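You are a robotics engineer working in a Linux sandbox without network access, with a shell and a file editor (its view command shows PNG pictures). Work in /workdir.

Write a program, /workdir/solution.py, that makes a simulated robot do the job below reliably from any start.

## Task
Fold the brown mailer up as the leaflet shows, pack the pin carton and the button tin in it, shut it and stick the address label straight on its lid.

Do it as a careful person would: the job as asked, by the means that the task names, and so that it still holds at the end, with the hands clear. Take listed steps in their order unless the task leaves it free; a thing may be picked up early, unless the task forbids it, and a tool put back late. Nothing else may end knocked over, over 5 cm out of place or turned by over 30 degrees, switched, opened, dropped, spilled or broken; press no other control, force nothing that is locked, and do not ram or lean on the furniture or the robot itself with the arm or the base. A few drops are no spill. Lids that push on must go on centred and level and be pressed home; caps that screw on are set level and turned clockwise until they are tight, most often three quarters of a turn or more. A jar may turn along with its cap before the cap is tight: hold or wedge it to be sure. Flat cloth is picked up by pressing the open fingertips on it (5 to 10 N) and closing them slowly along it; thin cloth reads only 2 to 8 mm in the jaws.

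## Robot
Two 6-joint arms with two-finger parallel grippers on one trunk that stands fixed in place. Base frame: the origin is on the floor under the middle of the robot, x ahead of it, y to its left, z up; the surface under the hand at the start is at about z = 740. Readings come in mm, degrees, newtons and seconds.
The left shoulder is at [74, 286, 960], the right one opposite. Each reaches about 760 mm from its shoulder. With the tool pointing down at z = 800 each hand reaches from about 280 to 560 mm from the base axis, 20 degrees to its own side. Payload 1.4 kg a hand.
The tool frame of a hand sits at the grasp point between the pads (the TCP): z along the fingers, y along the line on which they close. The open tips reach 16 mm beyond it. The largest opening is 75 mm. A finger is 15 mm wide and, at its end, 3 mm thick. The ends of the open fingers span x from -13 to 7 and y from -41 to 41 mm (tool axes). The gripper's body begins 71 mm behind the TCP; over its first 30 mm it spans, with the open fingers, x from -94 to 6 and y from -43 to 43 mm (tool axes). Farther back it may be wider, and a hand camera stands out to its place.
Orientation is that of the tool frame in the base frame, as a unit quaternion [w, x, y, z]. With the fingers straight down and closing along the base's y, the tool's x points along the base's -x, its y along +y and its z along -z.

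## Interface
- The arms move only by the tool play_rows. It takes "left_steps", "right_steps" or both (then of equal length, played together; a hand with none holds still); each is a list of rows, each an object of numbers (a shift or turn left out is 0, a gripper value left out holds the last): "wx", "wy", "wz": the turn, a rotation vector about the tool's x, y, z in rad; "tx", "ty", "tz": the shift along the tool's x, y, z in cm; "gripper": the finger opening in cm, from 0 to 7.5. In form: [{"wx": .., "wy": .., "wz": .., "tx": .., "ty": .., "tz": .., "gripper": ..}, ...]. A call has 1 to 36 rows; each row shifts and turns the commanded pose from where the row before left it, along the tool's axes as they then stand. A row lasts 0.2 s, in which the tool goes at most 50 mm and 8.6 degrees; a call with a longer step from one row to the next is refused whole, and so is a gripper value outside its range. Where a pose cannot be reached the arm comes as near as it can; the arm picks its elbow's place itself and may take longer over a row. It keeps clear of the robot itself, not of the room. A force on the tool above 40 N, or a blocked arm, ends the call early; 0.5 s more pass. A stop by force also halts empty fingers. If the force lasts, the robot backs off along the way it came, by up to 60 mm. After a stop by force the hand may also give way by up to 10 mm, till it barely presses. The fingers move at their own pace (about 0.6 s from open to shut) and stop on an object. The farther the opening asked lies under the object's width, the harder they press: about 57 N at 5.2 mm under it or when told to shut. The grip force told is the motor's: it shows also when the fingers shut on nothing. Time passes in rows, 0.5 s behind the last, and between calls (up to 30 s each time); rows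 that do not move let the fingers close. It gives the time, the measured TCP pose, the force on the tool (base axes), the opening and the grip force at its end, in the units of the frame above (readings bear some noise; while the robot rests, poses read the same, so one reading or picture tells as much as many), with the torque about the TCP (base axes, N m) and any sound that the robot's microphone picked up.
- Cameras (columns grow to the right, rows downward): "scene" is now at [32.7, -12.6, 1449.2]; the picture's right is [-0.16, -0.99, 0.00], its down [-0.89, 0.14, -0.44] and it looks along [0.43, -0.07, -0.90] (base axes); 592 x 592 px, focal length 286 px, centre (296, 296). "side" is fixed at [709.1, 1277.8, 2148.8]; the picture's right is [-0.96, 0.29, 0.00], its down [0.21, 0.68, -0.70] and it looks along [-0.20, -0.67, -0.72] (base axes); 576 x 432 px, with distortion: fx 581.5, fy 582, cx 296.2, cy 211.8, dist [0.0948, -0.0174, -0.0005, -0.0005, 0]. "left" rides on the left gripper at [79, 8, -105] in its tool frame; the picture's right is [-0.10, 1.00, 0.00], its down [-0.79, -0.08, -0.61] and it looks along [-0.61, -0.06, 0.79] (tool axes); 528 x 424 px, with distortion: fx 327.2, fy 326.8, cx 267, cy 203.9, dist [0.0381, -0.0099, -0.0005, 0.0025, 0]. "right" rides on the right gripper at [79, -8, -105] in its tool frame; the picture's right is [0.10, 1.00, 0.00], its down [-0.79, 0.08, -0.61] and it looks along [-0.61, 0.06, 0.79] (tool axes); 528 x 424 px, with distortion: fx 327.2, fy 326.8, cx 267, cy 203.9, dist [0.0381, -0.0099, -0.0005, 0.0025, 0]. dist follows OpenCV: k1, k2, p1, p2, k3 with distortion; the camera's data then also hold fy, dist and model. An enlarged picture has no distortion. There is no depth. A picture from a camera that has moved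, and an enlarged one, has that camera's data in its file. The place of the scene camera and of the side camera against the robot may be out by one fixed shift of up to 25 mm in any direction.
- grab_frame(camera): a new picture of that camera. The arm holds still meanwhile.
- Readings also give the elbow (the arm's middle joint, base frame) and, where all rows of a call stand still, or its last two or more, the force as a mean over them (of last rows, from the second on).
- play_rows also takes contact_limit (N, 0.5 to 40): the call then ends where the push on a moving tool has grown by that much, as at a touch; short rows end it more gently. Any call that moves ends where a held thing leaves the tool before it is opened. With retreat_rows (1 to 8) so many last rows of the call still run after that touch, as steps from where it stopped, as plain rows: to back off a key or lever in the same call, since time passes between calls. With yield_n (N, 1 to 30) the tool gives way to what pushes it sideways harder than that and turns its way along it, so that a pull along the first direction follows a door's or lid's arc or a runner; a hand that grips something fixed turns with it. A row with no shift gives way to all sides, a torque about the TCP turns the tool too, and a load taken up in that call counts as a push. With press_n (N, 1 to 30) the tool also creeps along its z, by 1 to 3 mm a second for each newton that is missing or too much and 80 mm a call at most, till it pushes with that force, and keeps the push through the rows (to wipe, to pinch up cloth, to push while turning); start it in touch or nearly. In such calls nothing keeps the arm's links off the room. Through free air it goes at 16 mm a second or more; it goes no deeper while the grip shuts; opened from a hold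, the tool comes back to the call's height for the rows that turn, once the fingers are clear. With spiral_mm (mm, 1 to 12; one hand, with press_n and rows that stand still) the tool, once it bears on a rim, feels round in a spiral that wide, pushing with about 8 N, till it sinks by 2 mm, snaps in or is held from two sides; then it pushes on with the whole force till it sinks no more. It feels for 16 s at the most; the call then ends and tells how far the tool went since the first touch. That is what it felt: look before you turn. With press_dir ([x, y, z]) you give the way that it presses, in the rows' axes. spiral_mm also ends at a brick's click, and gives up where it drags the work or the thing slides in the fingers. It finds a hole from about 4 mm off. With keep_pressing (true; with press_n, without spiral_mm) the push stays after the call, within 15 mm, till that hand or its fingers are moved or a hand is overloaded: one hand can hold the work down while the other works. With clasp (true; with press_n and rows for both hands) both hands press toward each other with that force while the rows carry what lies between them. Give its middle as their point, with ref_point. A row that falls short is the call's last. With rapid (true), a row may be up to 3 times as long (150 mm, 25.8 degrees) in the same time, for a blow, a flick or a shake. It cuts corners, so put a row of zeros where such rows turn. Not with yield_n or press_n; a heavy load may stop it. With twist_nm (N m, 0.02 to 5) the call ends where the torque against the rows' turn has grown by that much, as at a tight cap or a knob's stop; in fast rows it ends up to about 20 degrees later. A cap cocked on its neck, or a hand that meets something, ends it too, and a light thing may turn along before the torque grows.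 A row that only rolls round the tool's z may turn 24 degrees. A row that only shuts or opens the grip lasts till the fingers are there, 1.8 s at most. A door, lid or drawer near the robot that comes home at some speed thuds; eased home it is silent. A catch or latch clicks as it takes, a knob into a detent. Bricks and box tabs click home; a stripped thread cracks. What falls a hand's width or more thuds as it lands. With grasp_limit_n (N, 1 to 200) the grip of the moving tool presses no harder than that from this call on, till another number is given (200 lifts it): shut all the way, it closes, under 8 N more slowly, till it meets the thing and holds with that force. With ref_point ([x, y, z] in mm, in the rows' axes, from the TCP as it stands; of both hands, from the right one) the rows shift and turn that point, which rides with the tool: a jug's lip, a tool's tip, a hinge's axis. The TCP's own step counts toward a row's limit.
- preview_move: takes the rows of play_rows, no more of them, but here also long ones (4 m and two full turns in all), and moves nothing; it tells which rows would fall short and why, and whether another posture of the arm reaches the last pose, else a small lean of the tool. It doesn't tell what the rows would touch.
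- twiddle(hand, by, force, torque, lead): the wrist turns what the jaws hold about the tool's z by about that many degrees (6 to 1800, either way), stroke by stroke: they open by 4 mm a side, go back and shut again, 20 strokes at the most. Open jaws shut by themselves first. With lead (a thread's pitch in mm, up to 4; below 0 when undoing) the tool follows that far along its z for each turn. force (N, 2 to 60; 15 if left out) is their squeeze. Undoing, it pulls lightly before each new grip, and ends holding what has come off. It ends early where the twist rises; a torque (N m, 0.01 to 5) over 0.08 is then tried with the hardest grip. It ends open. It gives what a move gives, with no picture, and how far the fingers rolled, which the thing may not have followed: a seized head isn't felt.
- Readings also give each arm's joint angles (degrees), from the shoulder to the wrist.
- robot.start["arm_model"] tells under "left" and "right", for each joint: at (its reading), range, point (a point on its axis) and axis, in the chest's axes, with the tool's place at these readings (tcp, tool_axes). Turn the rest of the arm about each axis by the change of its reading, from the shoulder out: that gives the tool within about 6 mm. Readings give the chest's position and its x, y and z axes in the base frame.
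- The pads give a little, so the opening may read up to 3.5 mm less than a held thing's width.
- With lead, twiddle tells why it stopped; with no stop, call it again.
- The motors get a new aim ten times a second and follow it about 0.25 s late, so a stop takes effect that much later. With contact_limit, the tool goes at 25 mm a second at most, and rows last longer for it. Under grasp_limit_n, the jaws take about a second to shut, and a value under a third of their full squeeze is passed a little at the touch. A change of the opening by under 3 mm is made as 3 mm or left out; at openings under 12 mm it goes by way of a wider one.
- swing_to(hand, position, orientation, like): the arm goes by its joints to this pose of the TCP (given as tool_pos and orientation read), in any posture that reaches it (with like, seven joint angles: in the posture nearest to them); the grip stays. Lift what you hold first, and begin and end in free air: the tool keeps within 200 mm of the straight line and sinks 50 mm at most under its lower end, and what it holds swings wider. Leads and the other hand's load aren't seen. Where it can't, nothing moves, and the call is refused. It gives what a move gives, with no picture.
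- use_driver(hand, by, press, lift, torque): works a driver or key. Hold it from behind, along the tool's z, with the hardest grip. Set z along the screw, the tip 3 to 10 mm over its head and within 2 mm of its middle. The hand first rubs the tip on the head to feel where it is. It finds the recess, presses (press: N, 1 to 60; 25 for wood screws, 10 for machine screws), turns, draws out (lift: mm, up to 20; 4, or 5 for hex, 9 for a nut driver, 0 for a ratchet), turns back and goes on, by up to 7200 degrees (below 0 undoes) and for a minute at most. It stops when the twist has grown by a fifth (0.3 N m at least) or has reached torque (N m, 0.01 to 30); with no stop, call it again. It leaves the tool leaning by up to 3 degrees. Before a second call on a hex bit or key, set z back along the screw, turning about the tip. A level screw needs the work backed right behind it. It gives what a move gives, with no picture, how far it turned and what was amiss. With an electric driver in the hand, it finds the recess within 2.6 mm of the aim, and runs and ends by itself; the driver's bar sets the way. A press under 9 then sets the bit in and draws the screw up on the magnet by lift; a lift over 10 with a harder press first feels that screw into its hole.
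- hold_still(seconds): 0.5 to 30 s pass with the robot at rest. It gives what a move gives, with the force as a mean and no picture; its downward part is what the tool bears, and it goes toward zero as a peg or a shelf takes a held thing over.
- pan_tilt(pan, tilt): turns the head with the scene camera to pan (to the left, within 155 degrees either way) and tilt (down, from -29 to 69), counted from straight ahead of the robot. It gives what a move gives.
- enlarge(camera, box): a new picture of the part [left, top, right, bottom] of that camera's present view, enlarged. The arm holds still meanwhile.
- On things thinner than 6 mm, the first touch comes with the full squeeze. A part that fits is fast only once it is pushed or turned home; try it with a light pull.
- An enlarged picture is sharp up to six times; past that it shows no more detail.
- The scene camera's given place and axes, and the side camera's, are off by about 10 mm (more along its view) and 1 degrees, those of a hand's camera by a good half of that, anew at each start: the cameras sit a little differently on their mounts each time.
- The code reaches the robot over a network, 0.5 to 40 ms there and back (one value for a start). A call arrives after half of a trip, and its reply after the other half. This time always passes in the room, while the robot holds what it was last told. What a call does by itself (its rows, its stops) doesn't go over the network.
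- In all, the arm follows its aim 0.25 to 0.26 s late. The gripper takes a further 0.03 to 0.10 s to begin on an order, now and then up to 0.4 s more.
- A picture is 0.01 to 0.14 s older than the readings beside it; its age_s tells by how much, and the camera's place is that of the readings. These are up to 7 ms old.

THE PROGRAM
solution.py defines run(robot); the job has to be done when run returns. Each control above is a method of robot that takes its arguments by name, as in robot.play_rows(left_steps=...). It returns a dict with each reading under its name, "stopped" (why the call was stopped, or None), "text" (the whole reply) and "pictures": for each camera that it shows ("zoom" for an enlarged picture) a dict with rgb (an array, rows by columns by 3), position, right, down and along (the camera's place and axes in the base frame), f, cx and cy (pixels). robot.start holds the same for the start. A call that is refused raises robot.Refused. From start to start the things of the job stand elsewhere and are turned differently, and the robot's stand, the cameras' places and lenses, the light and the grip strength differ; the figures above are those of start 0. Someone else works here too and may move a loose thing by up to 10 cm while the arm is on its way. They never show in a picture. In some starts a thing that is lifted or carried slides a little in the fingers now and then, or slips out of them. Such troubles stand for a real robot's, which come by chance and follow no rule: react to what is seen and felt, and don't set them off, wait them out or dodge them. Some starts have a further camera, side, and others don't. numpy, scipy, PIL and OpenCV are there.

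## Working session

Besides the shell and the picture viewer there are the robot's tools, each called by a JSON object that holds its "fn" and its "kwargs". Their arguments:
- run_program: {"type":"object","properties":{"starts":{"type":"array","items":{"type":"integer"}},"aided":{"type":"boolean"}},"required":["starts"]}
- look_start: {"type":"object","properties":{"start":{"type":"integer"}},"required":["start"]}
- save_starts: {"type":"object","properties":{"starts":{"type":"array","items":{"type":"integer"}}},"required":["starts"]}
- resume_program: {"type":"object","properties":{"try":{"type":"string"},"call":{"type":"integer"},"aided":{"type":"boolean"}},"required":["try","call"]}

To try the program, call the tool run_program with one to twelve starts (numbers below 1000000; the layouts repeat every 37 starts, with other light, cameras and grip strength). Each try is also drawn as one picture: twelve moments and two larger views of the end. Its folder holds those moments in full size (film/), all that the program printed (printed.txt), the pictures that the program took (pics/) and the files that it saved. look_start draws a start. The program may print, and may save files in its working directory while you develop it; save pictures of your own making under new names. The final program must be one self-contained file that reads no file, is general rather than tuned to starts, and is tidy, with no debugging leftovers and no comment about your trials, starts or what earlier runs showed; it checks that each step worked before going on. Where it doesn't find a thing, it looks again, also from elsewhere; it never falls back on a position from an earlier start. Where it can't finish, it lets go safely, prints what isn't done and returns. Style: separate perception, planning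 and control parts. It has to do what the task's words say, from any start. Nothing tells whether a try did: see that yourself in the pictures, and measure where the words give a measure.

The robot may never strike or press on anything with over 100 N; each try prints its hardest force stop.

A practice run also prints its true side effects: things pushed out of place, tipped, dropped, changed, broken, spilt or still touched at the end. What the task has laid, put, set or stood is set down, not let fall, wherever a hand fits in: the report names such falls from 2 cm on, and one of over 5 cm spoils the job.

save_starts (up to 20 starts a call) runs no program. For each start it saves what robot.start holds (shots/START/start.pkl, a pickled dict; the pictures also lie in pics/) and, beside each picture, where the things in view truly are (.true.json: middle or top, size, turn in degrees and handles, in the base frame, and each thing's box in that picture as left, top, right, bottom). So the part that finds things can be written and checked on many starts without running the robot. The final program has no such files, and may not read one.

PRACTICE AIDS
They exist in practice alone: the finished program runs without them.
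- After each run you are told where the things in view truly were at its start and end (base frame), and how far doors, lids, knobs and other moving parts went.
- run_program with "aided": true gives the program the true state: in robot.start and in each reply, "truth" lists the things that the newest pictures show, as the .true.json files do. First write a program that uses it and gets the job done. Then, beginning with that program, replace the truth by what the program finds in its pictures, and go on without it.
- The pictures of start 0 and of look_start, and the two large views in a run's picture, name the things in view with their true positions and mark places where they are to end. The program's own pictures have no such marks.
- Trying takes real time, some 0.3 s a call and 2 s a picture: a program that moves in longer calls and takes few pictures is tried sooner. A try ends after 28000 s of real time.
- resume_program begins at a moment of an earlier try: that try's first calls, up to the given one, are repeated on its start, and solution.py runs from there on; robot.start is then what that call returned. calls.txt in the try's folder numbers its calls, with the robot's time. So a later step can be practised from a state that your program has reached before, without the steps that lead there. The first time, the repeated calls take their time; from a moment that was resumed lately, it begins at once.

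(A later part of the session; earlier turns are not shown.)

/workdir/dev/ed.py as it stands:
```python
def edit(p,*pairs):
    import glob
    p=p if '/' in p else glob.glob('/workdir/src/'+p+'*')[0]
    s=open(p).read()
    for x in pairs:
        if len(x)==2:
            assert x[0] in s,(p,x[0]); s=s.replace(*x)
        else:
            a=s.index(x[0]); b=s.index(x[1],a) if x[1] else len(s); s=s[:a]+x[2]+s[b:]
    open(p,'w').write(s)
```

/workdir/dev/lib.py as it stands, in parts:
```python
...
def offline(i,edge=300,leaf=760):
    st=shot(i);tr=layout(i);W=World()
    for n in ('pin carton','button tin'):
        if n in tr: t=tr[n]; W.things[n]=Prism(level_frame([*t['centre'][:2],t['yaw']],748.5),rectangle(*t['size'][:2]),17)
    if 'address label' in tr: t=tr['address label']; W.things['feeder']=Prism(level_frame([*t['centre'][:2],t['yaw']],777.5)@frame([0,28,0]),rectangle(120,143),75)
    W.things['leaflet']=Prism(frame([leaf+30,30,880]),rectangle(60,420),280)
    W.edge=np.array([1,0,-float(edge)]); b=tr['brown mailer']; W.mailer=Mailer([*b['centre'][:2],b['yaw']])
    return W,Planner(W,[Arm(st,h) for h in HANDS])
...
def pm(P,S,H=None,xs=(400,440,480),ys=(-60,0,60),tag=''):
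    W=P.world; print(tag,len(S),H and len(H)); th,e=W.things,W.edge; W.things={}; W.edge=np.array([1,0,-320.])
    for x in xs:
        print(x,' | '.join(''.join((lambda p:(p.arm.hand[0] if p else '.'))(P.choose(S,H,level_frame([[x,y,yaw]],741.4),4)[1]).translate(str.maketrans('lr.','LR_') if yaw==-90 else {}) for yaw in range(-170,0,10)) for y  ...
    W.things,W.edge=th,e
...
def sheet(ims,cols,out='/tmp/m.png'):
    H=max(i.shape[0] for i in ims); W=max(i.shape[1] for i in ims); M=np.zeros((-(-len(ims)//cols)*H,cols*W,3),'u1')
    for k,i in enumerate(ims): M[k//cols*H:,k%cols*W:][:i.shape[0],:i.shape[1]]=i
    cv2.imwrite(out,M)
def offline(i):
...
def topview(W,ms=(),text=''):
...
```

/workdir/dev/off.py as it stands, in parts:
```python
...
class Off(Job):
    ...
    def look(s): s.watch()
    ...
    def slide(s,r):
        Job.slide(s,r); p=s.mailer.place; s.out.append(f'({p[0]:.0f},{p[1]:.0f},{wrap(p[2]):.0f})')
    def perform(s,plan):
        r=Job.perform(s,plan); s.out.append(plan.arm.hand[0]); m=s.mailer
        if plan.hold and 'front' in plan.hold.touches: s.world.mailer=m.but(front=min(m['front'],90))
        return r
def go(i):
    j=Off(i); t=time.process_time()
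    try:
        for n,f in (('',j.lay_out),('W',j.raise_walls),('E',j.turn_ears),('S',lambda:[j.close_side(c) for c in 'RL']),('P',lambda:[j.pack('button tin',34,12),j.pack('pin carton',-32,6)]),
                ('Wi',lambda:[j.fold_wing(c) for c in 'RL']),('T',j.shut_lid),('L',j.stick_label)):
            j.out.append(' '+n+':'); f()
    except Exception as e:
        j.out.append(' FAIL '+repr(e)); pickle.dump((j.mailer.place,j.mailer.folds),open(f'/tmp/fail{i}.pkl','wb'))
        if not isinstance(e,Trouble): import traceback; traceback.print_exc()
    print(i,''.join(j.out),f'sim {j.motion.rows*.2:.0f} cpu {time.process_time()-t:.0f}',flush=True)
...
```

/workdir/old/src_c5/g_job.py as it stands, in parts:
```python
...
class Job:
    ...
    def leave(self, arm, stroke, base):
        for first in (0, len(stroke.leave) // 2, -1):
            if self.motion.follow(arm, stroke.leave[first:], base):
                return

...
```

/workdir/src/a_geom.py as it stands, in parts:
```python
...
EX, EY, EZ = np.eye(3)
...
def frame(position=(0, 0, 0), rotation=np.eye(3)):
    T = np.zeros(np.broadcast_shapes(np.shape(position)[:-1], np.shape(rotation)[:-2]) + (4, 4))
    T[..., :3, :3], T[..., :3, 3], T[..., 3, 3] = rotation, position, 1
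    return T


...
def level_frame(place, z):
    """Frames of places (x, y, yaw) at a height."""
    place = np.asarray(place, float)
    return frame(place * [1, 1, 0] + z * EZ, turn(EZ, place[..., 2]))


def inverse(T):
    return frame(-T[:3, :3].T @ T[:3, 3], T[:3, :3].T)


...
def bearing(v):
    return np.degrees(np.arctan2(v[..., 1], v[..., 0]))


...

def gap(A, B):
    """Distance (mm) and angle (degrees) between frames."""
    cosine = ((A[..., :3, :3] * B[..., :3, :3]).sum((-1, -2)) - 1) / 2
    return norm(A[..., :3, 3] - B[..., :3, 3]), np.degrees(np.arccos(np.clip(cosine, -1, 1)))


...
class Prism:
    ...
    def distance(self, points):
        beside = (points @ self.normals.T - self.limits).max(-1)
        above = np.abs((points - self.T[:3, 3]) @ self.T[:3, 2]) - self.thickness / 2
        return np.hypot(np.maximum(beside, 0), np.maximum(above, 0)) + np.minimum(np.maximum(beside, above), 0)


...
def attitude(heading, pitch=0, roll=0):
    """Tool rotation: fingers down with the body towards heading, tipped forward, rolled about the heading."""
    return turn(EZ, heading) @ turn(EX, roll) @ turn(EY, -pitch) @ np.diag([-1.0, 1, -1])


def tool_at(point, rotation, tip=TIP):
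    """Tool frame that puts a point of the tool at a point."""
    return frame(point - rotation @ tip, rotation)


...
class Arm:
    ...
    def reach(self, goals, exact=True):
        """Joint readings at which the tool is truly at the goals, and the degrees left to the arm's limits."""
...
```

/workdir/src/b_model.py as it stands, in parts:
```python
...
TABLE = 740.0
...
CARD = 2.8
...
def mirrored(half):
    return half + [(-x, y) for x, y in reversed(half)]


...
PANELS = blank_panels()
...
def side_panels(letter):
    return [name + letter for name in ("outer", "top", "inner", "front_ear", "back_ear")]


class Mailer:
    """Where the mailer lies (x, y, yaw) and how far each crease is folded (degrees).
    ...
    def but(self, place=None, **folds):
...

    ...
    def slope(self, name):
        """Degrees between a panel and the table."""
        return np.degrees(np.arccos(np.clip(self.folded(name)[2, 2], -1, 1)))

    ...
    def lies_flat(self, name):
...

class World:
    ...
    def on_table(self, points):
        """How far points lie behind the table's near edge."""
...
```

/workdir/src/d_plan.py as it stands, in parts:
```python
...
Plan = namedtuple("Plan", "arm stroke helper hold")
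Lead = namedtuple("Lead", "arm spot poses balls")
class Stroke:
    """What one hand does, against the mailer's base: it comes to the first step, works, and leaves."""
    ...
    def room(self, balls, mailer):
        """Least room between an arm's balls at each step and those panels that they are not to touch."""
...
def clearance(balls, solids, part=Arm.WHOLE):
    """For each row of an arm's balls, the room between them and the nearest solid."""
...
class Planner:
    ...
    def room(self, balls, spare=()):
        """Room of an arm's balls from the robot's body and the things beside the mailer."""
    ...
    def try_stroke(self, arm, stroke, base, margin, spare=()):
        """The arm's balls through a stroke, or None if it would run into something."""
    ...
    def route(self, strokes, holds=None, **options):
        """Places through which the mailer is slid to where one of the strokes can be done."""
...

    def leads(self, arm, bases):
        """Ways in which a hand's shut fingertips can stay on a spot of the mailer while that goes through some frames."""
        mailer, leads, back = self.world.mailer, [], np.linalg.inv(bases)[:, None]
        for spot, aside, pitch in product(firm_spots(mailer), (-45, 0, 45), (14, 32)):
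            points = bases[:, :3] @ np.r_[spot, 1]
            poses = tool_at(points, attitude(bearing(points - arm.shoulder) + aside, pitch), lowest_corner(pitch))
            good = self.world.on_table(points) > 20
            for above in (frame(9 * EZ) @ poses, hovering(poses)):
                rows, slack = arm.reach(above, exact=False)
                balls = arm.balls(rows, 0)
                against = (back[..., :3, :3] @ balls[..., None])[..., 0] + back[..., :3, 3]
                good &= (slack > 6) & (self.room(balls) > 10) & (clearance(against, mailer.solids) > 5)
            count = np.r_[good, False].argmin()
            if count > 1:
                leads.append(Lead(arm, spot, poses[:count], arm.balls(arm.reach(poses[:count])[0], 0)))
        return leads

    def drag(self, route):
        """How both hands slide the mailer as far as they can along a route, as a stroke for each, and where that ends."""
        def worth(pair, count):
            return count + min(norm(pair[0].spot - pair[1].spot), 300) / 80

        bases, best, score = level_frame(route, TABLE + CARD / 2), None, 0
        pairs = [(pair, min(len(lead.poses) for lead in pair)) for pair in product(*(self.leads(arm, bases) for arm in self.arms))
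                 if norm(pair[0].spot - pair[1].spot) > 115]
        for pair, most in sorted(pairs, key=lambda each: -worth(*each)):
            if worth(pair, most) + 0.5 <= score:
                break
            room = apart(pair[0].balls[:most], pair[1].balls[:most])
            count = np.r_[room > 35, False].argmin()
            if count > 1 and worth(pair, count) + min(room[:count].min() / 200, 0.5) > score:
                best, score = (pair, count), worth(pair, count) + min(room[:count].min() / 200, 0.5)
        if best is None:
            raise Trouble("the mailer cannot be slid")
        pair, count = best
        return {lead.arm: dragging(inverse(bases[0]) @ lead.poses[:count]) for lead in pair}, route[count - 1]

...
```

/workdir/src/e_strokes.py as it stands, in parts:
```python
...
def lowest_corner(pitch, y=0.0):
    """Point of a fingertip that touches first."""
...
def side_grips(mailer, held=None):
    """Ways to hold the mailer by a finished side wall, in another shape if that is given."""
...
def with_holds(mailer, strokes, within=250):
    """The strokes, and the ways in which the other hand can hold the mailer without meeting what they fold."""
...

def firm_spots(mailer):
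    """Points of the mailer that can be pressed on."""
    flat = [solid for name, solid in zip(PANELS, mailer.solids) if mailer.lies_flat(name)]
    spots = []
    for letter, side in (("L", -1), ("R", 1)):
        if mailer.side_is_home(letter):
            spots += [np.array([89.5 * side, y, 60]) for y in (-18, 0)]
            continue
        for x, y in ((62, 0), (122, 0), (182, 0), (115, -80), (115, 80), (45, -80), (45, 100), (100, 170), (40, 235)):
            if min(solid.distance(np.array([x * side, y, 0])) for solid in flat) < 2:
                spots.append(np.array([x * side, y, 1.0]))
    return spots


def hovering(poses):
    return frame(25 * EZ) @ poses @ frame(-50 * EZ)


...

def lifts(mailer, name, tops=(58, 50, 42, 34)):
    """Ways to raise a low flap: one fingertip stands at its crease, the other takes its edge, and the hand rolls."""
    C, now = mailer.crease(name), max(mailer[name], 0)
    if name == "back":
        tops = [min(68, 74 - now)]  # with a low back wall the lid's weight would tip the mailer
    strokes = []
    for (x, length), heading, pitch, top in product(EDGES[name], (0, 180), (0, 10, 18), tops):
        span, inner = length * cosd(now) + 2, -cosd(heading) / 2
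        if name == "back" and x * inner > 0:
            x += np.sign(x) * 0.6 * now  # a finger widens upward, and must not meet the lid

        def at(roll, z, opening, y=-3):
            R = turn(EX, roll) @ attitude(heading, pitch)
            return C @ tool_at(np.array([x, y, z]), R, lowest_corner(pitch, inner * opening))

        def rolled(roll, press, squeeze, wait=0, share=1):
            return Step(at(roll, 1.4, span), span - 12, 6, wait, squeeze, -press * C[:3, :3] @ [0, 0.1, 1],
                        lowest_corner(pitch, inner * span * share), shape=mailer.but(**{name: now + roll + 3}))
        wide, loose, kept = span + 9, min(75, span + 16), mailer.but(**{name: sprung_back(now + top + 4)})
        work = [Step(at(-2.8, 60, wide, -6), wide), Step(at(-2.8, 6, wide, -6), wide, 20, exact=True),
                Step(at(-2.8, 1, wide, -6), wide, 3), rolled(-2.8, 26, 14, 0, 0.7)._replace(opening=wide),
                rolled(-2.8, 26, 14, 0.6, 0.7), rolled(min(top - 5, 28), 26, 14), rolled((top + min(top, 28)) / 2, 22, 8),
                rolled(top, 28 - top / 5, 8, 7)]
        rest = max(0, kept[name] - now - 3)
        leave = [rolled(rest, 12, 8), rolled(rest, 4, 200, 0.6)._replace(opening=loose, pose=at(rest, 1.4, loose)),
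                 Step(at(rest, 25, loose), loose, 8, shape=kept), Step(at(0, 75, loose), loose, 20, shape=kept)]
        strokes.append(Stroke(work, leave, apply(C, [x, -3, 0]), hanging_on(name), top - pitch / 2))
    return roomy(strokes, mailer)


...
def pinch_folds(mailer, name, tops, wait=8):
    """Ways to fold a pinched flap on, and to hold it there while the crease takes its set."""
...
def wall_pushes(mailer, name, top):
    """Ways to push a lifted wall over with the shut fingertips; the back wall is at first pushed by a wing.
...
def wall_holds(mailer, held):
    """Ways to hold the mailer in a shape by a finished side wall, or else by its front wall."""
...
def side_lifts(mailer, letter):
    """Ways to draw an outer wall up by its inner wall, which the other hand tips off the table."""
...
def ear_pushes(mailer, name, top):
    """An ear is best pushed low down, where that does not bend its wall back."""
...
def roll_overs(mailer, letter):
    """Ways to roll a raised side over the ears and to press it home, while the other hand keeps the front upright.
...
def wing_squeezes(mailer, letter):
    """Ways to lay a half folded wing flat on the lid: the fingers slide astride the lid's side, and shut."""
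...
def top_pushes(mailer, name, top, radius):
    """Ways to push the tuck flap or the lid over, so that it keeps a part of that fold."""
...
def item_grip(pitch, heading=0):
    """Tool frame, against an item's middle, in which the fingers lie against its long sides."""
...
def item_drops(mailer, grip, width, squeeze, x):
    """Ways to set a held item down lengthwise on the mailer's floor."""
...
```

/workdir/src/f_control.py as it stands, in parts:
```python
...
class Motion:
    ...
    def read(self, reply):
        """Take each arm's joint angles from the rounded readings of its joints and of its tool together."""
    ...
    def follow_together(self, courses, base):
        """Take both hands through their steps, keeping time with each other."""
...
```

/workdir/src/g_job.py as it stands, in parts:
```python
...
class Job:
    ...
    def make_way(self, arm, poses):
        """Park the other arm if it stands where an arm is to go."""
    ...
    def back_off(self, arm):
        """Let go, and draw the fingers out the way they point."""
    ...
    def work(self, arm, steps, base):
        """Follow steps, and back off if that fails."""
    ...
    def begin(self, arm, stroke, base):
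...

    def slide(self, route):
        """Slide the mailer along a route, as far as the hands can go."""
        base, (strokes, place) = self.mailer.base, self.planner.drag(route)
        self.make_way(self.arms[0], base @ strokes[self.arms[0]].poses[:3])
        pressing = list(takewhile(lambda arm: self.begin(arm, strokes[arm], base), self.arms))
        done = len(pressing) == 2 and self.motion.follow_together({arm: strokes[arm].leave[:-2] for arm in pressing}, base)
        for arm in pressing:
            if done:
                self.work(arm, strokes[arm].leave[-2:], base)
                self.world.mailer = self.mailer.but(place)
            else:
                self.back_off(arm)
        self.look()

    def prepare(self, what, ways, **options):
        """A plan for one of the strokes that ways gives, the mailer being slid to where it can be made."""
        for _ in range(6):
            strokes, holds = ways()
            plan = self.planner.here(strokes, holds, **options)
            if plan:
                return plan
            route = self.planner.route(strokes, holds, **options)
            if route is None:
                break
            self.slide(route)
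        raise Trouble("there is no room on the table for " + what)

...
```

```bash
cd /workdir && export OMP_NUM_THREADS=1 && cat > dev/maps.py <<'E'
exec(open('/workdir/dev/lib.py').read())
W,P=offline(28); pl=[430,0,-90]
ears={n+l:72 for n in('front_ear','back_ear') for l in 'LR'}
hR=dict(outerR=90,topR=90,innerR=90,front_earR=90,back_earR=90); hL=dict(outerL=90,topL=90,innerL=90,front_earL=90,back_earL=90)
box=dict(front=90,back=90,**hR,**hL); wb=dict(box,wingL=92,wingR=92)
ST={'liftF':({},lambda m:(lifts(m,'front',[58,50]),None)),
'liftB':(dict(front=28),lambda m:(lifts(m,'back'),None)),
'pushB':(dict(front=28,back=32),lambda m:wall_pushes(m,'back',153)),
'pushF':(dict(front=28,back=88),lambda m:wall_pushes(m,'front',153)),
**{n:(dict(front=88,back=88),lambda m,n=n:with_holds(m,ear_pushes(m,n,145))) for n in ('back_earR','front_earR')},
'sideR':(dict(ears,front=88,back=88),lambda m:side_lifts(m,'R')),
'nudge':(dict(ears,front=88,back=80,outerR=47),lambda m:wall_pushes(m,'back',94)),
'rollR':(dict(ears,front=88,back=88,outerR=47,innerR=4),lambda m:roll_overs(m,'R')),
'sideL':({**ears,**hR,'front':90,'back':90},lambda m:side_lifts(m,'L')),
'rollL':({**ears,**hR,'front':90,'back':90,'outerL':47,'innerL':4},lambda m:roll_overs(m,'L')),
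'drop':(box,lambda m:(item_drops(m,item_grip(31),52,6,34),None)),
'wing1':(box,lambda m:(pinch_folds(m,'wingR',[104]),wall_holds(m,m))),
'wing2':(dict(box,wingR=55),lambda m:(wing_squeezes(m,'R'),wall_holds(m,m))),
'tuck1':(wb,tuck_folds),
'tuck2':(dict(wb,tuck=47),lambda m:top_pushes(m,'tuck',116,38)),
'lid1':(dict(wb,tuck=60),lambda m:top_pushes(m,'lid',58,84)),
'tuckin':(dict(wb,tuck=60,lid=27),tuck_ins),
}
def go(k):
    import io,contextlib
    f,w=ST[k]; W.mailer=m=Mailer(pl,**f); b=io.StringIO()
    with contextlib.redirect_stdout(b): pm(P,*w(m),xs=(360,400,440,480),tag=k)
    return b.getvalue()
if __name__=='__main__':
    from multiprocessing import Pool
    for o in Pool(2).imap(go,sys.argv[1:] or ST): print(o,end='')
E
time python3 dev/maps.py
```

```text
liftF 48 None
360 rrrrrrr._..llll.r | rrrrrrr._.lllllll | l.rrrr.._.lllllll
400 rrrrrrrr_.lllllll | rrrrrrrr_llllllll | rrrrrrr._llllllll
440 rrrrrrr._.lllllll | rrrrrrr._.lllllll | rrrrrrr._.lllllll
480 rrrrrr.._...llll. | rrrrrr.._..llllll | .rrrr..._..llllll
liftB 12 None
360 ..rrrrllLllllrrrr | ....rrr._.lll.... | llllrrrrRrrllll..
400 ..rrrrrrRlllllr.. | ..rrrrrrLllllll.. | ..lrrrrrLllllll..
440 .rrrrrrrRrllllrrr | llrrrrrrRllllllrr | lllrrrrlLlllllll.
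480 .rrrrrrr_.lllllrr | lrrrrrrr_lllllllr | llrrrrr._lllllll.
pushB 146 16
360 ...rrrrrLllllll.. | ..rrrrrrRllllll.. | ..rrrrrrRlllll...
400 ...rrrrrLlllll... | ...rrrrr_lllll... | ...rrrrrRlllll...
440 ....rrr._llll.... | ....rrrr_llll.... | ....rrrr_.lll....
480 .....rr._.ll..... | .....rr._.ll..... | .....rr._.ll.....
pushF 244 64
360 ........_........ | ........_........ | ........_........
400 ....r..._........ | ....r..._...l.... | ........_...l....
440 ....rlrrLllr..... | ....rrlrRlrll.... | .....lrrRlrrl....
480 ...llrrlLrrrrr... | ...lllllLrllrr... | ...lllllRrllrr...
back_earR 29 70
360 ......rrR........ | ....rrrrR........ | ....rrrrR........
400 .rrrrrrrRrr...... | .rrrrrrrRrr...... | .rrrrrrrRrr......
440 rrrrrrrrRrr...... | rrrrrrrrRrr...... | rrrrrrrrRrr......
480 .rrrrrrrRr....... | rrrrrrrrRr....... | rrrrrrrrR........
front_earR 67 73
360 ......rrR........ | ......rrR........ | .....rrrR........
400 ...rrrrrRrr...... | ...rrrrrRrr...... | ...rrrrrRrr......
440 rrrrrrrrRrrr..... | rrrrrrrrRrrr..... | .rrrrrrrRrrr.....
480 .rrrrrrrRrrrrr... | rrrrrrrrRrrrr.... | rrrrrrrrRrrrr....
sideR 4 16
360 ........Rrrr..... | ........Rrrr..... | ........Rrrr.....
400 ........Rrrrr.... | ........Rrrrr.... | ........Rrrrrr...
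440 .......rRrrrr.... | .......rRrrrr.... | .......rRrrrr....
480 ......rrRrrr..... | ......rrRrrr..... | ......rrRrrrr....
nudge 583 32
360 rrrrrrrrR........ | rrrrrrrrR........ | rrrrrrrrR........
400 rrrrrrrrLll...... | rrrrrrrrRll...... | rrrrrrrrRll......
440 rrrrrrrrLlll..... | rrrrrrrrRlll..... | rrrrrrrrRlll.....
480 .rrrrrrrRllllll.. | .rrrrrrrRllllll.. | rrrrrrrrRrlllll..
rollR 2 13
360 ........Rrrr..... | ........Rrrr..... | ........Rrrr.....
400 .......rRrrrr.... | .......rRrrrr.... | .......rRrrrr....
440 ......rrRrrr..... | ......rrRrrr..... | ......rrRrrr.....
480 .....rrrRrr...... | ......rrRrrr..... | ......rrRrrr.....
sideL 3 17
360 .....lllL........ | .....lllL........ | .....lllL........
400 ...lllllL........ | ....llllL........ | ....llllL........
440 ....llllLl....... | ....llllLl....... | ....llllLl.......
480 ....llllLll...... | .....lllLll...... | .....lllLll......
rollL 2 14
360 ....llll_........ | ....llll_........ | .....lllL........
400 ....llllLl....... | ....llllLl....... | ....llllLl.......
440 .....lllLll...... | .....lllLll...... | .....lllLll......
480 .....lllLllll.... | .....lllLllll.... | ......llLlll.....
drop 1 None
360 ...lllllLllrrrrrr | ...lllllLlllrrrrr | ...lllllLllllrrrr
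400 llllllllLlrrrrrrr | llllllllLlllrrrrr | llllllllLlllllrrr
440 llllllllLrrrrrrrr | llllllllLlllrrrrr | llllllllLllllrrrr
480 llllllllRrrrrrrrr | llllllllLlrrrrrrr | llllllllLllllrrrr
wing1 3 18
360 ......rrRr....... | ......rrRrr...... | ....r..rRrr......
400 ...r..rrRr....... | ......rrRr....... | ....rrrrRr.......
440 ...rrrrrR........ | ....rrrrR........ | ....rrrrRr.......
480 ...rrrrrR........ | ....rrrrR........ | .....rrrR........
wing2 3 17
360 rrrrrrrrRr....... | rrrrrrrrRrr...... | rrrrrrrrRrr......
400 rrrrrrrrRr....... | rrrrrrrrRr....... | rrrrrrrrRr.......
440 rrrrrrrrR........ | rrrrrrrrRr....... | rrrrrrrrRr.......
480 rrrrrrrrR........ | rrrrrrrrR........ | rrrrrrrrR........
tuck1 18 2
360 rrrrrrr._.llllll. | rrrrrrr._.lllllll | .rrrrrr._.lllllll
400 .rrrrrrr_lllllll. | .rrrrrrr_lllllll. | .rrrrrrr_lllllll.
440 .rrrrrrrLllllll.. | .rrrrrrrLlllllll. | ..rrrrrrRlllllll.
480 .rrrrrrrLllllll.. | .rrrrrrrLlllllll. | ..rrrrrrRlllllll.
tuck2 676 30
360 rrrrrrrrRllllllll | rrrrrrrrLllllllll | rrrrrrrrLllllllll
400 rrrrrlrlLllllllll | rrrrrrrlLllrlllll | rrrrrrrrLllllllll
440 rrrrrrrrLlllllllr | lrrrrrrlLllllllll | llrrrrrlLllllllll
480 rrrrrrrrLllllllrr | rrrrrrrrRllllllrr | rrrrrrrrLlllllllr
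lid1 522 30
360 rrrrrrrrLllllllll | rrrrrrrrLllllllll | rrrrrrrrLllllllll
400 rrrrrrrrRllllllll | rrrrrrrlLllllllll | rrrrrrrlLllllllll
440 rrrrrrrrRrlllllll | rrrrrrrrRllllllll | rrrrrrrrLllllllll
480 rrrrrrrrRrlllllll | rrrrrrrrRllllllll | rrrrrrrrLllllllll
tuckin 8 30
360 rrrrrr.._..lllll. | rrrrrr.._..llllll | .rrrrr.._..llllll
400 rrrrrrrlLlllllll. | .rrrrrrlLlllllll. | .rrrrrrlLllllllll
440 .rrrrrrrLllllll.. | .rrrrrrlLlllllll. | ..rrrrrlLlllllll.
480 ..rrrrrrRllllll.. | ..rrrrrrLllllll.. | ..rrrrrrLllllll..
real	2m55.049s
user	5m39.123s
sys	0m0.174s
```

```bash
cd /workdir && sed -n 258,290p old/src_c8/d_plan.py; export OMP_NUM_THREADS=1; cat > /tmp/a.py <<'E'
exec(open('/workdir/dev/lib.py').read())
ims=[]
for i in range(37):
    W,P=offline(i); ims.append(topview(W,[W.mailer,Mailer([435,0,-90])],str(i)))
sheet(ims,6)
E
python3 /tmp/a.py
```

```text
                    route[1:-1] = (route[:-2] + 2 * route[1:-1] + route[2:]) / 4
                    return route
        return None

    def drag(self, route, grips):
        """The plan by which one hand slides the mailer as far as it can along a route, and where that ends."""
        if route is None:
            return None
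        bases = level_frame(route, TABLE + CARD / 2)
        best, longest = None, min(3, len(route))
        for arm, grip in product(self.arms, grips):
            carry = Stroke(grip.work[-1:], grip.leave, grip.footing, grip.touches)
            slack = np.minimum(self.slack(arm, carry, bases), self.slack(arm, grip, bases[:1]))
            count = np.r_[slack > 3, False].argmin()
            if count + 1 <= longest or self.try_stroke(arm, grip, bases[0], 0) is None:
                continue
            count = next((i for i in range(1, count) if self.try_stroke(arm, carry, bases[i], 0) is None), count)
            score = count + (min(slack[:count].min(), 20) + grip.merit + 50) / 200
            if score > longest:
                best, longest = (arm, grip, count), score
        if best is None:
            return None
        arm, grip, count = best
        holding = grip.work[-1]._replace(pace=10, wait=0)
        moves = frame((1.5 if holding.force is None else 0) * EZ) @ inverse(bases[0]) @ bases[:count]
        poses = moves @ holding.pose
        work = grip.work + [holding._replace(pose=pose, force=None if holding.force is None else
                                             holding.force + TABLE_FRICTION * norm(holding.force) * unit(way))
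                            for pose, way in zip(poses, np.gradient(poses[:, :3, 3], axis=0))]
        work.append(holding._replace(pose=poses[-1]))
        leave = [step._replace(pose=moves[-1] @ step.pose) for step in grip.leave]
        return Plan(arm, Stroke(work, leave), None, None), route[count - 1]
```

View /tmp/m.png

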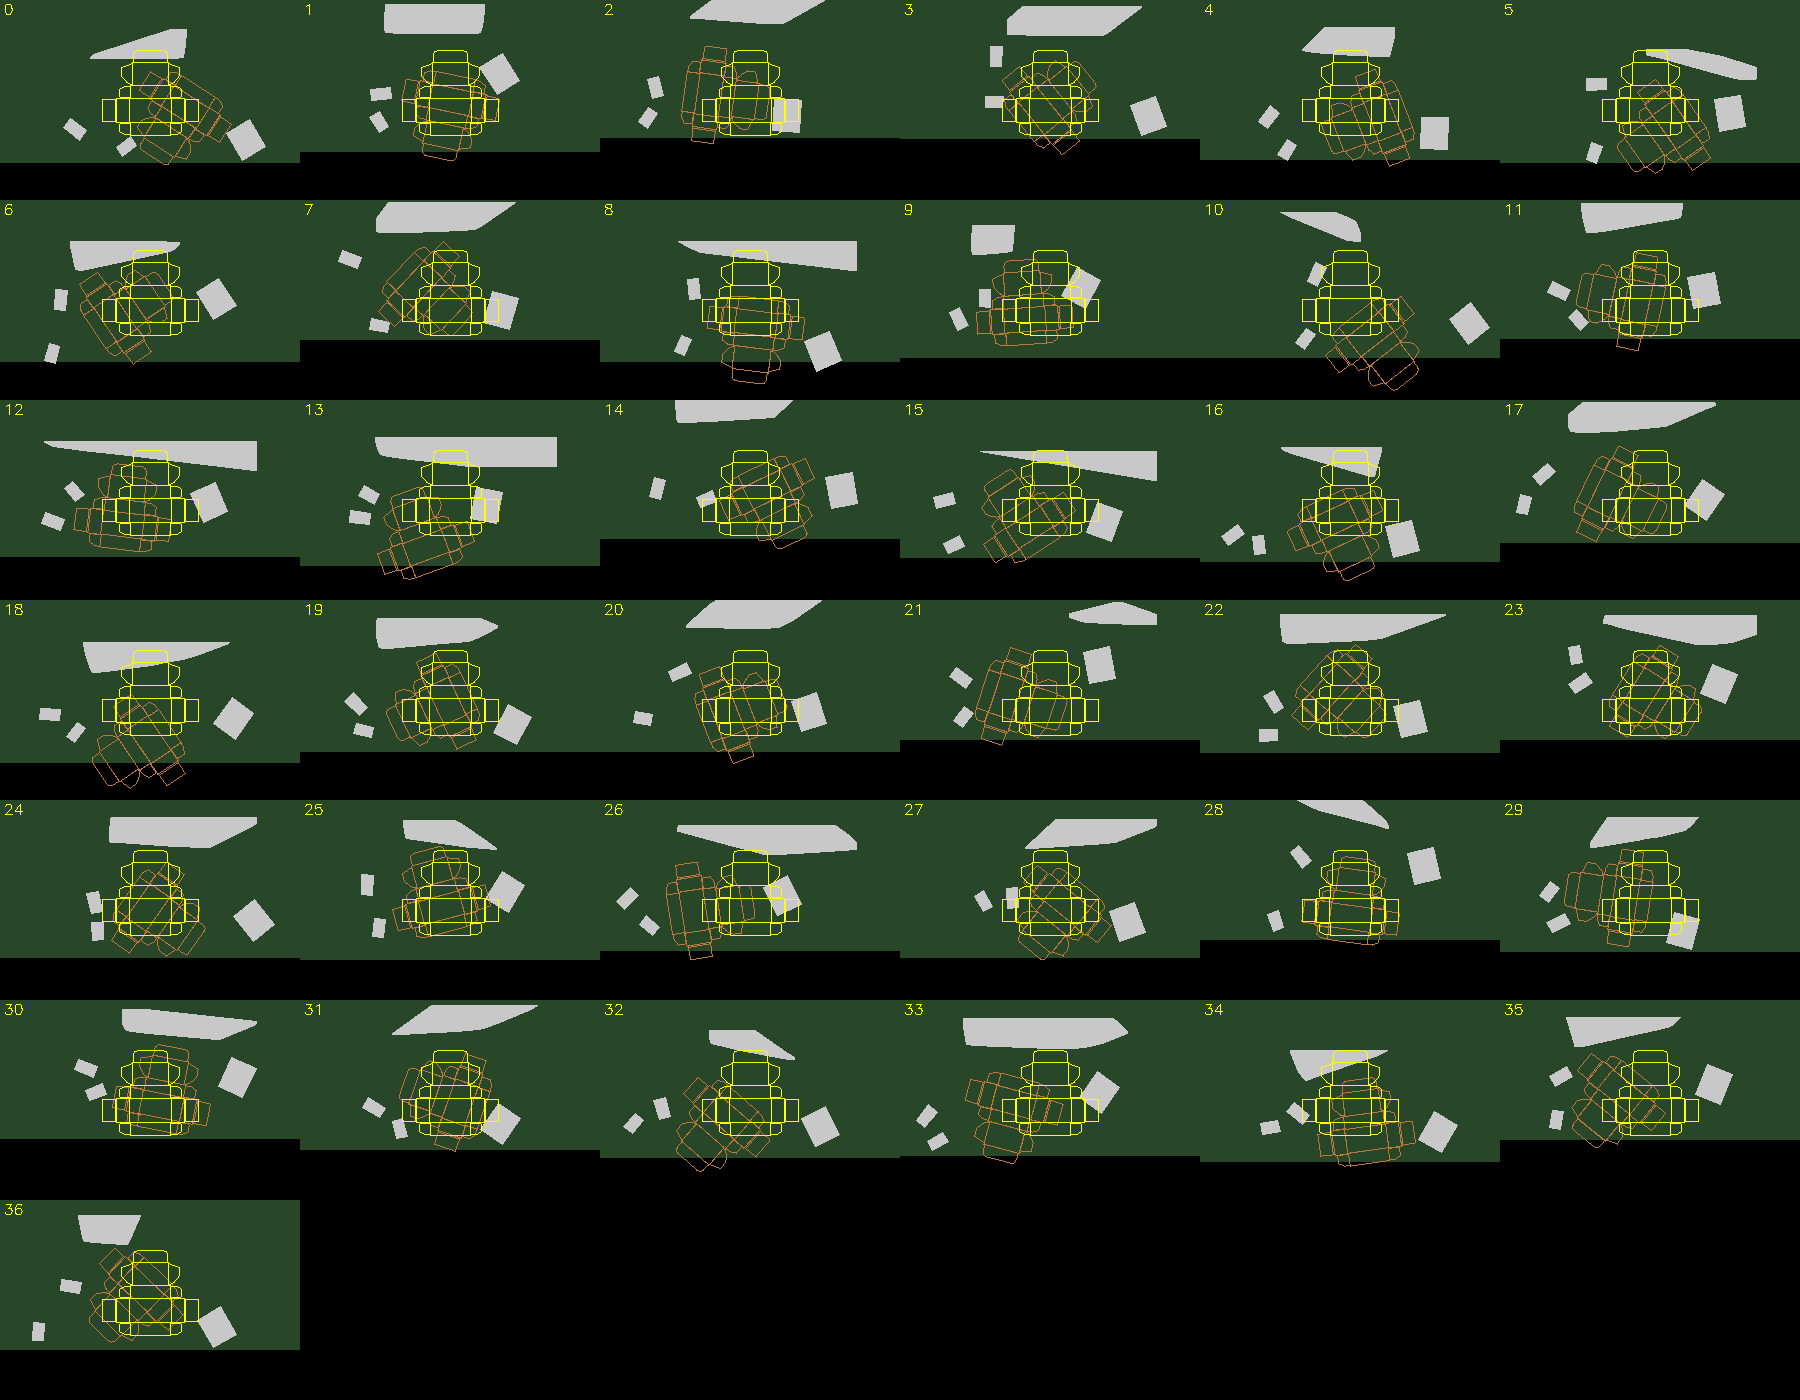

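```bash
cd /workdir && export OMP_NUM_THREADS=1 && cat > /tmp/e.py <<'E'
exec(open('/workdir/dev/ed.py').read())
edit('e',('def firm_spots','def hovering','''def firm_spots(mailer):
    """The mailer with its low sides pressed flat, and the points at which it can then be pressed on."""
    low = [name for letter in "LR" if mailer.slope("inner" + letter) < 16 for name in side_panels(letter)[:3]]
    mailer = mailer.but(**dict.fromkeys(low, 0))
    flat = [solid for name, solid in zip(PANELS, mailer.solids) if mailer.lies_flat(name)]
    half = [(62, 0), (122, 0), (182, 0), (115, -80), (115, 80), (45, -80), (45, 100), (100, 170), (40, 235)]
    spots = np.c_[mirrored(half), np.ones(2 * len(half))]
    return mailer, spots[np.min([solid.distance(spots) for solid in flat], 0) < 2]


'''),('def lifts(','def lifts(','''def towing(grip, moves):
    """The stroke of a hand that takes hold of the mailer and leads it through some moves."""
    held = grip.work[-1]._replace(pace=10, force=None)
    tow = [held._replace(pose=frame(1.5 * EZ) @ move @ held.pose) for move in moves]
    return Stroke(grip.work + tow, [step._replace(pose=moves[-1] @ step.pose) for step in grip.leave])


'''))
edit('d',('    def leads','    def drag','''    def leads(self, arm, bases):
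        """Ways in which a hand's shut fingertips can stay on a spot of the mailer while that goes through some frames."""
        (mailer, spots), leads, back = firm_spots(self.world.mailer), [], np.linalg.inv(bases)[:, None]
        rolls = (0,) if len(spots) > 10 else (0, -22, 22)
        for spot, aside, pitch, roll in product(spots, (0, -35, 35, -70, 70), (14, 32), rolls):
            points = bases[:, :3] @ np.r_[spot, 1]
            poses = tool_at(points, attitude(bearing(points - arm.shoulder) + aside, pitch, roll), lowest_corner(pitch))
            count = leading(self.world.on_table(points) > 20)
            for above in (frame(9 * EZ) @ poses, hovering(poses)):
                rows, slack = arm.reach(above, exact=False)
                count = min(count, leading(slack > 6))
                if count > 1:
                    balls = arm.balls(rows[:count], 0)
                    against = (back[:count, :, :3, :3] @ balls[..., None])[..., 0] + back[:count, :, :3, 3]
                    count = leading((self.room(balls) > 10) & (clearance(against, mailer.solids) > 5))
            if count > 1:
                leads.append(Lead(arm, spot, poses[:count], arm.balls(arm.reach(poses[:count], exact=False)[0], 0)))
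        return leads

    def tow(self, route):
        """How one hand leads the mailer by a side wall as far as it can along a route, and where that ends."""
        bases, best, score = level_frame(route, TABLE + CARD / 2), (None, None), 2
        for arm, grip in product(self.arms, side_grips(self.world.mailer)):
            slack = self.slack(arm, grip, bases)
            count = leading([self.try_stroke(arm, grip, base, 0) is not None for base in bases[:leading(slack > 3)]])
            if count > 1 and count + min(slack[:count].min(), 20) / 40 > score:
                score = count + min(slack[:count].min(), 20) / 40
                best = Plan(arm, towing(grip, inverse(bases[0]) @ bases[:count]), None, None), route[count - 1]
        return best

'''),('count = np.r_[room > 35, False].argmin()','count = leading(room > 25)'))
edit('a',('def gap(A, B)','''def leading(flags):
    """How many flags are true before the first false one."""
    return int(np.r_[flags, False].argmin())


def gap(A, B)'''))
edit('g',('    def slide(self','    def prepare','''    def slide(self, route):
        """Slide the mailer along a route, as far as the hands can go."""
        plan, place = self.planner.tow(route)
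        if plan:
            done = self.perform(plan)
        else:
            strokes, place = self.planner.drag(route)
            done = self.drag(strokes)
        if done:
            self.world.mailer = self.mailer.but(place)
        self.look()

    def drag(self, strokes):
        base = self.mailer.base
        self.make_way(self.arms[0], base @ strokes[self.arms[0]].poses[:3])
        pressing = list(takewhile(lambda arm: self.begin(arm, strokes[arm], base), self.arms))
        done = len(pressing) == 2 and self.motion.follow_together({arm: strokes[arm].leave[:-2] for arm in pressing}, base)
        for arm in pressing:
            if done:
                self.work(arm, strokes[arm].leave[-2:], base)
            else:
                self.back_off(arm)
        return done

'''))
edit('/workdir/dev/off.py',("for c in 'RL']),('P'","for c in 'LR']),('P'"))
E
python3 /tmp/e.py; cat > /tmp/p.py <<'E'
import sys; sys.argv=['x']; __name__='x'
exec(open('/workdir/dev/off.py').read())
import cProfile,pstats
cProfile.runctx('go(2)',globals(),{},'/tmp/prof'); pstats.Stats('/tmp/prof').sort_stats('cumtime').print_stats(45)
E
python3 /tmp/p.py | cut -c1-150
```

```text
2  :(410,140,-120) W:rr(410,140,-60)ll E:(410,160,-80)rrll S:lll(550,0,-80)rl(390,220,-100)r P:ll Wi:l(410,60,-90)rrll T:rrll L:rl sim 1257 cpu 77
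Sun Jan  3 10:56:53 2027    /tmp/prof

         36623994 function calls (36378757 primitive calls) in 79.421 seconds

   Ordered by: cumulative time
   List reduced from 640 to 45 due to restriction <45>

   ncalls  tottime  percall  cumtime  percall filename:lineno(function)
        1    0.000    0.000   79.453   79.453 {built-in method builtins.exec}
        1    0.001    0.001   79.453   79.453 <string>:1(<module>)
        1    0.000    0.000   79.452   79.452 <string>:25(go)
       13    0.046    0.004   72.816    5.601 /workdir/src/g_job.py:166(achieve)
       23    0.005    0.000   68.849    2.993 /workdir/src/g_job.py:145(prepare)
     9144    0.910    0.000   45.736    0.005 /workdir/src/d_plan.py:25(room)
       83    0.040    0.000   44.741    0.539 /workdir/src/d_plan.py:36(roomy)
   125741    4.839    0.000   42.694    0.000 /workdir/src/d_plan.py:47(clearance)
  1657460   25.459    0.000   35.377    0.000 /workdir/src/a_geom.py:151(distance)
        7    0.080    0.011   30.163    4.309 /workdir/src/e_strokes.py:248(pushes)
        1    0.000    0.000   24.720   24.720 /workdir/src/g_job.py:175(raise_walls)
        1    0.000    0.000   24.095   24.095 /workdir/src/g_job.py:184(turn_ears)
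        5    0.000    0.000   20.642    4.128 /workdir/src/g_job.py:187(<lambda>)
        3    0.004    0.001   19.075    6.358 /workdir/src/g_job.py:182(<lambda>)
        3    0.309    0.103   19.071    6.357 /workdir/src/e_strokes.py:189(wall_pushes)
        5    0.018    0.004   17.657    3.531 /workdir/src/e_strokes.py:270(ear_pushes)
  5007193   14.839    0.000   14.839    0.000 {method 'reduce' of 'numpy.ufunc' objects}
        1    0.000    0.000   14.638   14.638 /workdir/src/g_job.py:237(shut_lid)
        4    0.000    0.000   13.187    3.297 /workdir/src/g_job.py:238(ways)
        2    0.002    0.001   12.620    6.310 /workdir/src/e_strokes.py:354(top_pushes)
  2800738    1.037    0.000   12.404    0.000 {method 'max' of 'numpy.ndarray' objects}
        7    0.012    0.002    8.312    1.187 /workdir/src/d_plan.py:282(route)
      104    0.009    0.000    6.969    0.067 /workdir/src/d_plan.py:206(choose)
        1    0.000    0.000    6.319    6.319 <string>:28(<lambda>)
        2    0.000    0.000    6.319    3.160 /workdir/src/g_job.py:189(close_side)
   875149    1.386    0.000    6.212    0.000 /workdir/src/b_model.py:119(lies_flat)
    44928    2.499    0.000    6.035    0.000 /workdir/src/e_strokes.py:222(sunk)
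        8    0.011    0.001    5.105    0.638 /workdir/src/e_strokes.py:76(with_holds)
        8    0.072    0.009    4.679    0.585 /workdir/src/e_strokes.py:31(presses)
     2456    0.031    0.000    4.625    0.002 /workdir/src/d_plan.py:195(try_stroke)
     1456    0.016    0.000    4.458    0.003 /workdir/src/d_plan.py:217(fitting)
        7    2.065    0.295    4.347    0.621 /workdir/src/d_plan.py:246(slides)
       30    0.003    0.000    4.046    0.135 /workdir/src/g_job.py:45(watch)
    13264    0.301    0.000    3.779    0.000 /workdir/src/a_geom.py:293(reach)
  1782598    0.672    0.000    3.702    0.000 {method 'min' of 'numpy.ndarray' objects}
  1056361    3.482    0.000    3.675    0.000 /workdir/src/a_geom.py:61(apply)
        6    0.000    0.000    3.621    0.603 <string>:19(slide)
        6    0.001    0.000    3.620    0.603 /workdir/src/g_job.py:121(slide)
       26    0.000    0.000    3.534    0.136 <string>:15(look)
       60    0.006    0.000    3.425    0.057 /workdir/src/d_plan.py:162(vantage)
        1    0.009    0.009    3.201    3.201 /workdir/src/g_job.py:158(lay_out)
       60    0.015    0.000    3.148    0.052 /workdir/src/d_plan.py:149(outlooks)
        1    0.000    0.000    3.044    3.044 <string>:29(<lambda>)
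        2    0.000    0.000    3.044    1.522 /workdir/src/g_job.py:230(fold_wing)
```

```bash
cd /workdir && export OMP_NUM_THREADS=1 && grep -n "solids\|lies_flat" src/*.py | cut -c1-190
```

```text
src/b_model.py:105:    def solids(self):
src/b_model.py:110:        return apply(self.base, np.vstack([apply(solid.T, solid.outline) for solid in self.solids]))
src/b_model.py:119:    def lies_flat(self, name):
src/c_see.py:42:    def hide(self, solids, point):
src/c_see.py:43:        """Leave out of account what is covered by those solids that stand before a point."""
src/c_see.py:44:        for solid in solids:
src/d_plan.py:30:            spared = [solid for name, solid in zip(PANELS, shape.solids)
src/d_plan.py:31:                      if name not in self.touches and not shape.lies_flat(name)]
src/d_plan.py:32:            least = min(least, clearance(rows, shape.solids, Arm.BEHIND_FINGERS).min(), clearance(rows, spared).min())
src/d_plan.py:47:def clearance(balls, solids, part=Arm.WHOLE):
src/d_plan.py:50:    for solid in solids:
src/d_plan.py:98:                rooms.append(clearance(apply(inverse(mailer.base), balls), mailer.solids))
src/d_plan.py:101:                rooms += [solid.distance(apply(inverse(mailer.base), carried)).min(1) for solid in mailer.solids]
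src/d_plan.py:156:            room = np.minimum(room, clearance(apply(inverse(mailer.base), balls), mailer.solids))
src/d_plan.py:314:                    count = leading((self.room(balls) > 10) & (clearance(against, mailer.solids) > 5))
src/d_plan.py:358:            rooms += [solid.distance(apply(inverse(world.mailer.base), points)).min() for solid in world.mailer.solids]
src/e_strokes.py:35:    flat = [Prism(np.eye(4), HULLS[name], CARD) for name in PANELS if mailer.lies_flat(name)]
src/e_strokes.py:79:    moved = [solid for shape in shapes for name, solid in zip(PANELS, shape.solids)
src/e_strokes.py:92:    flat = [solid for name, solid in zip(PANELS, mailer.solids) if mailer.lies_flat(name)]
src/e_strokes.py:226:    for name, solid in zip(PANELS, mailer.solids):
```

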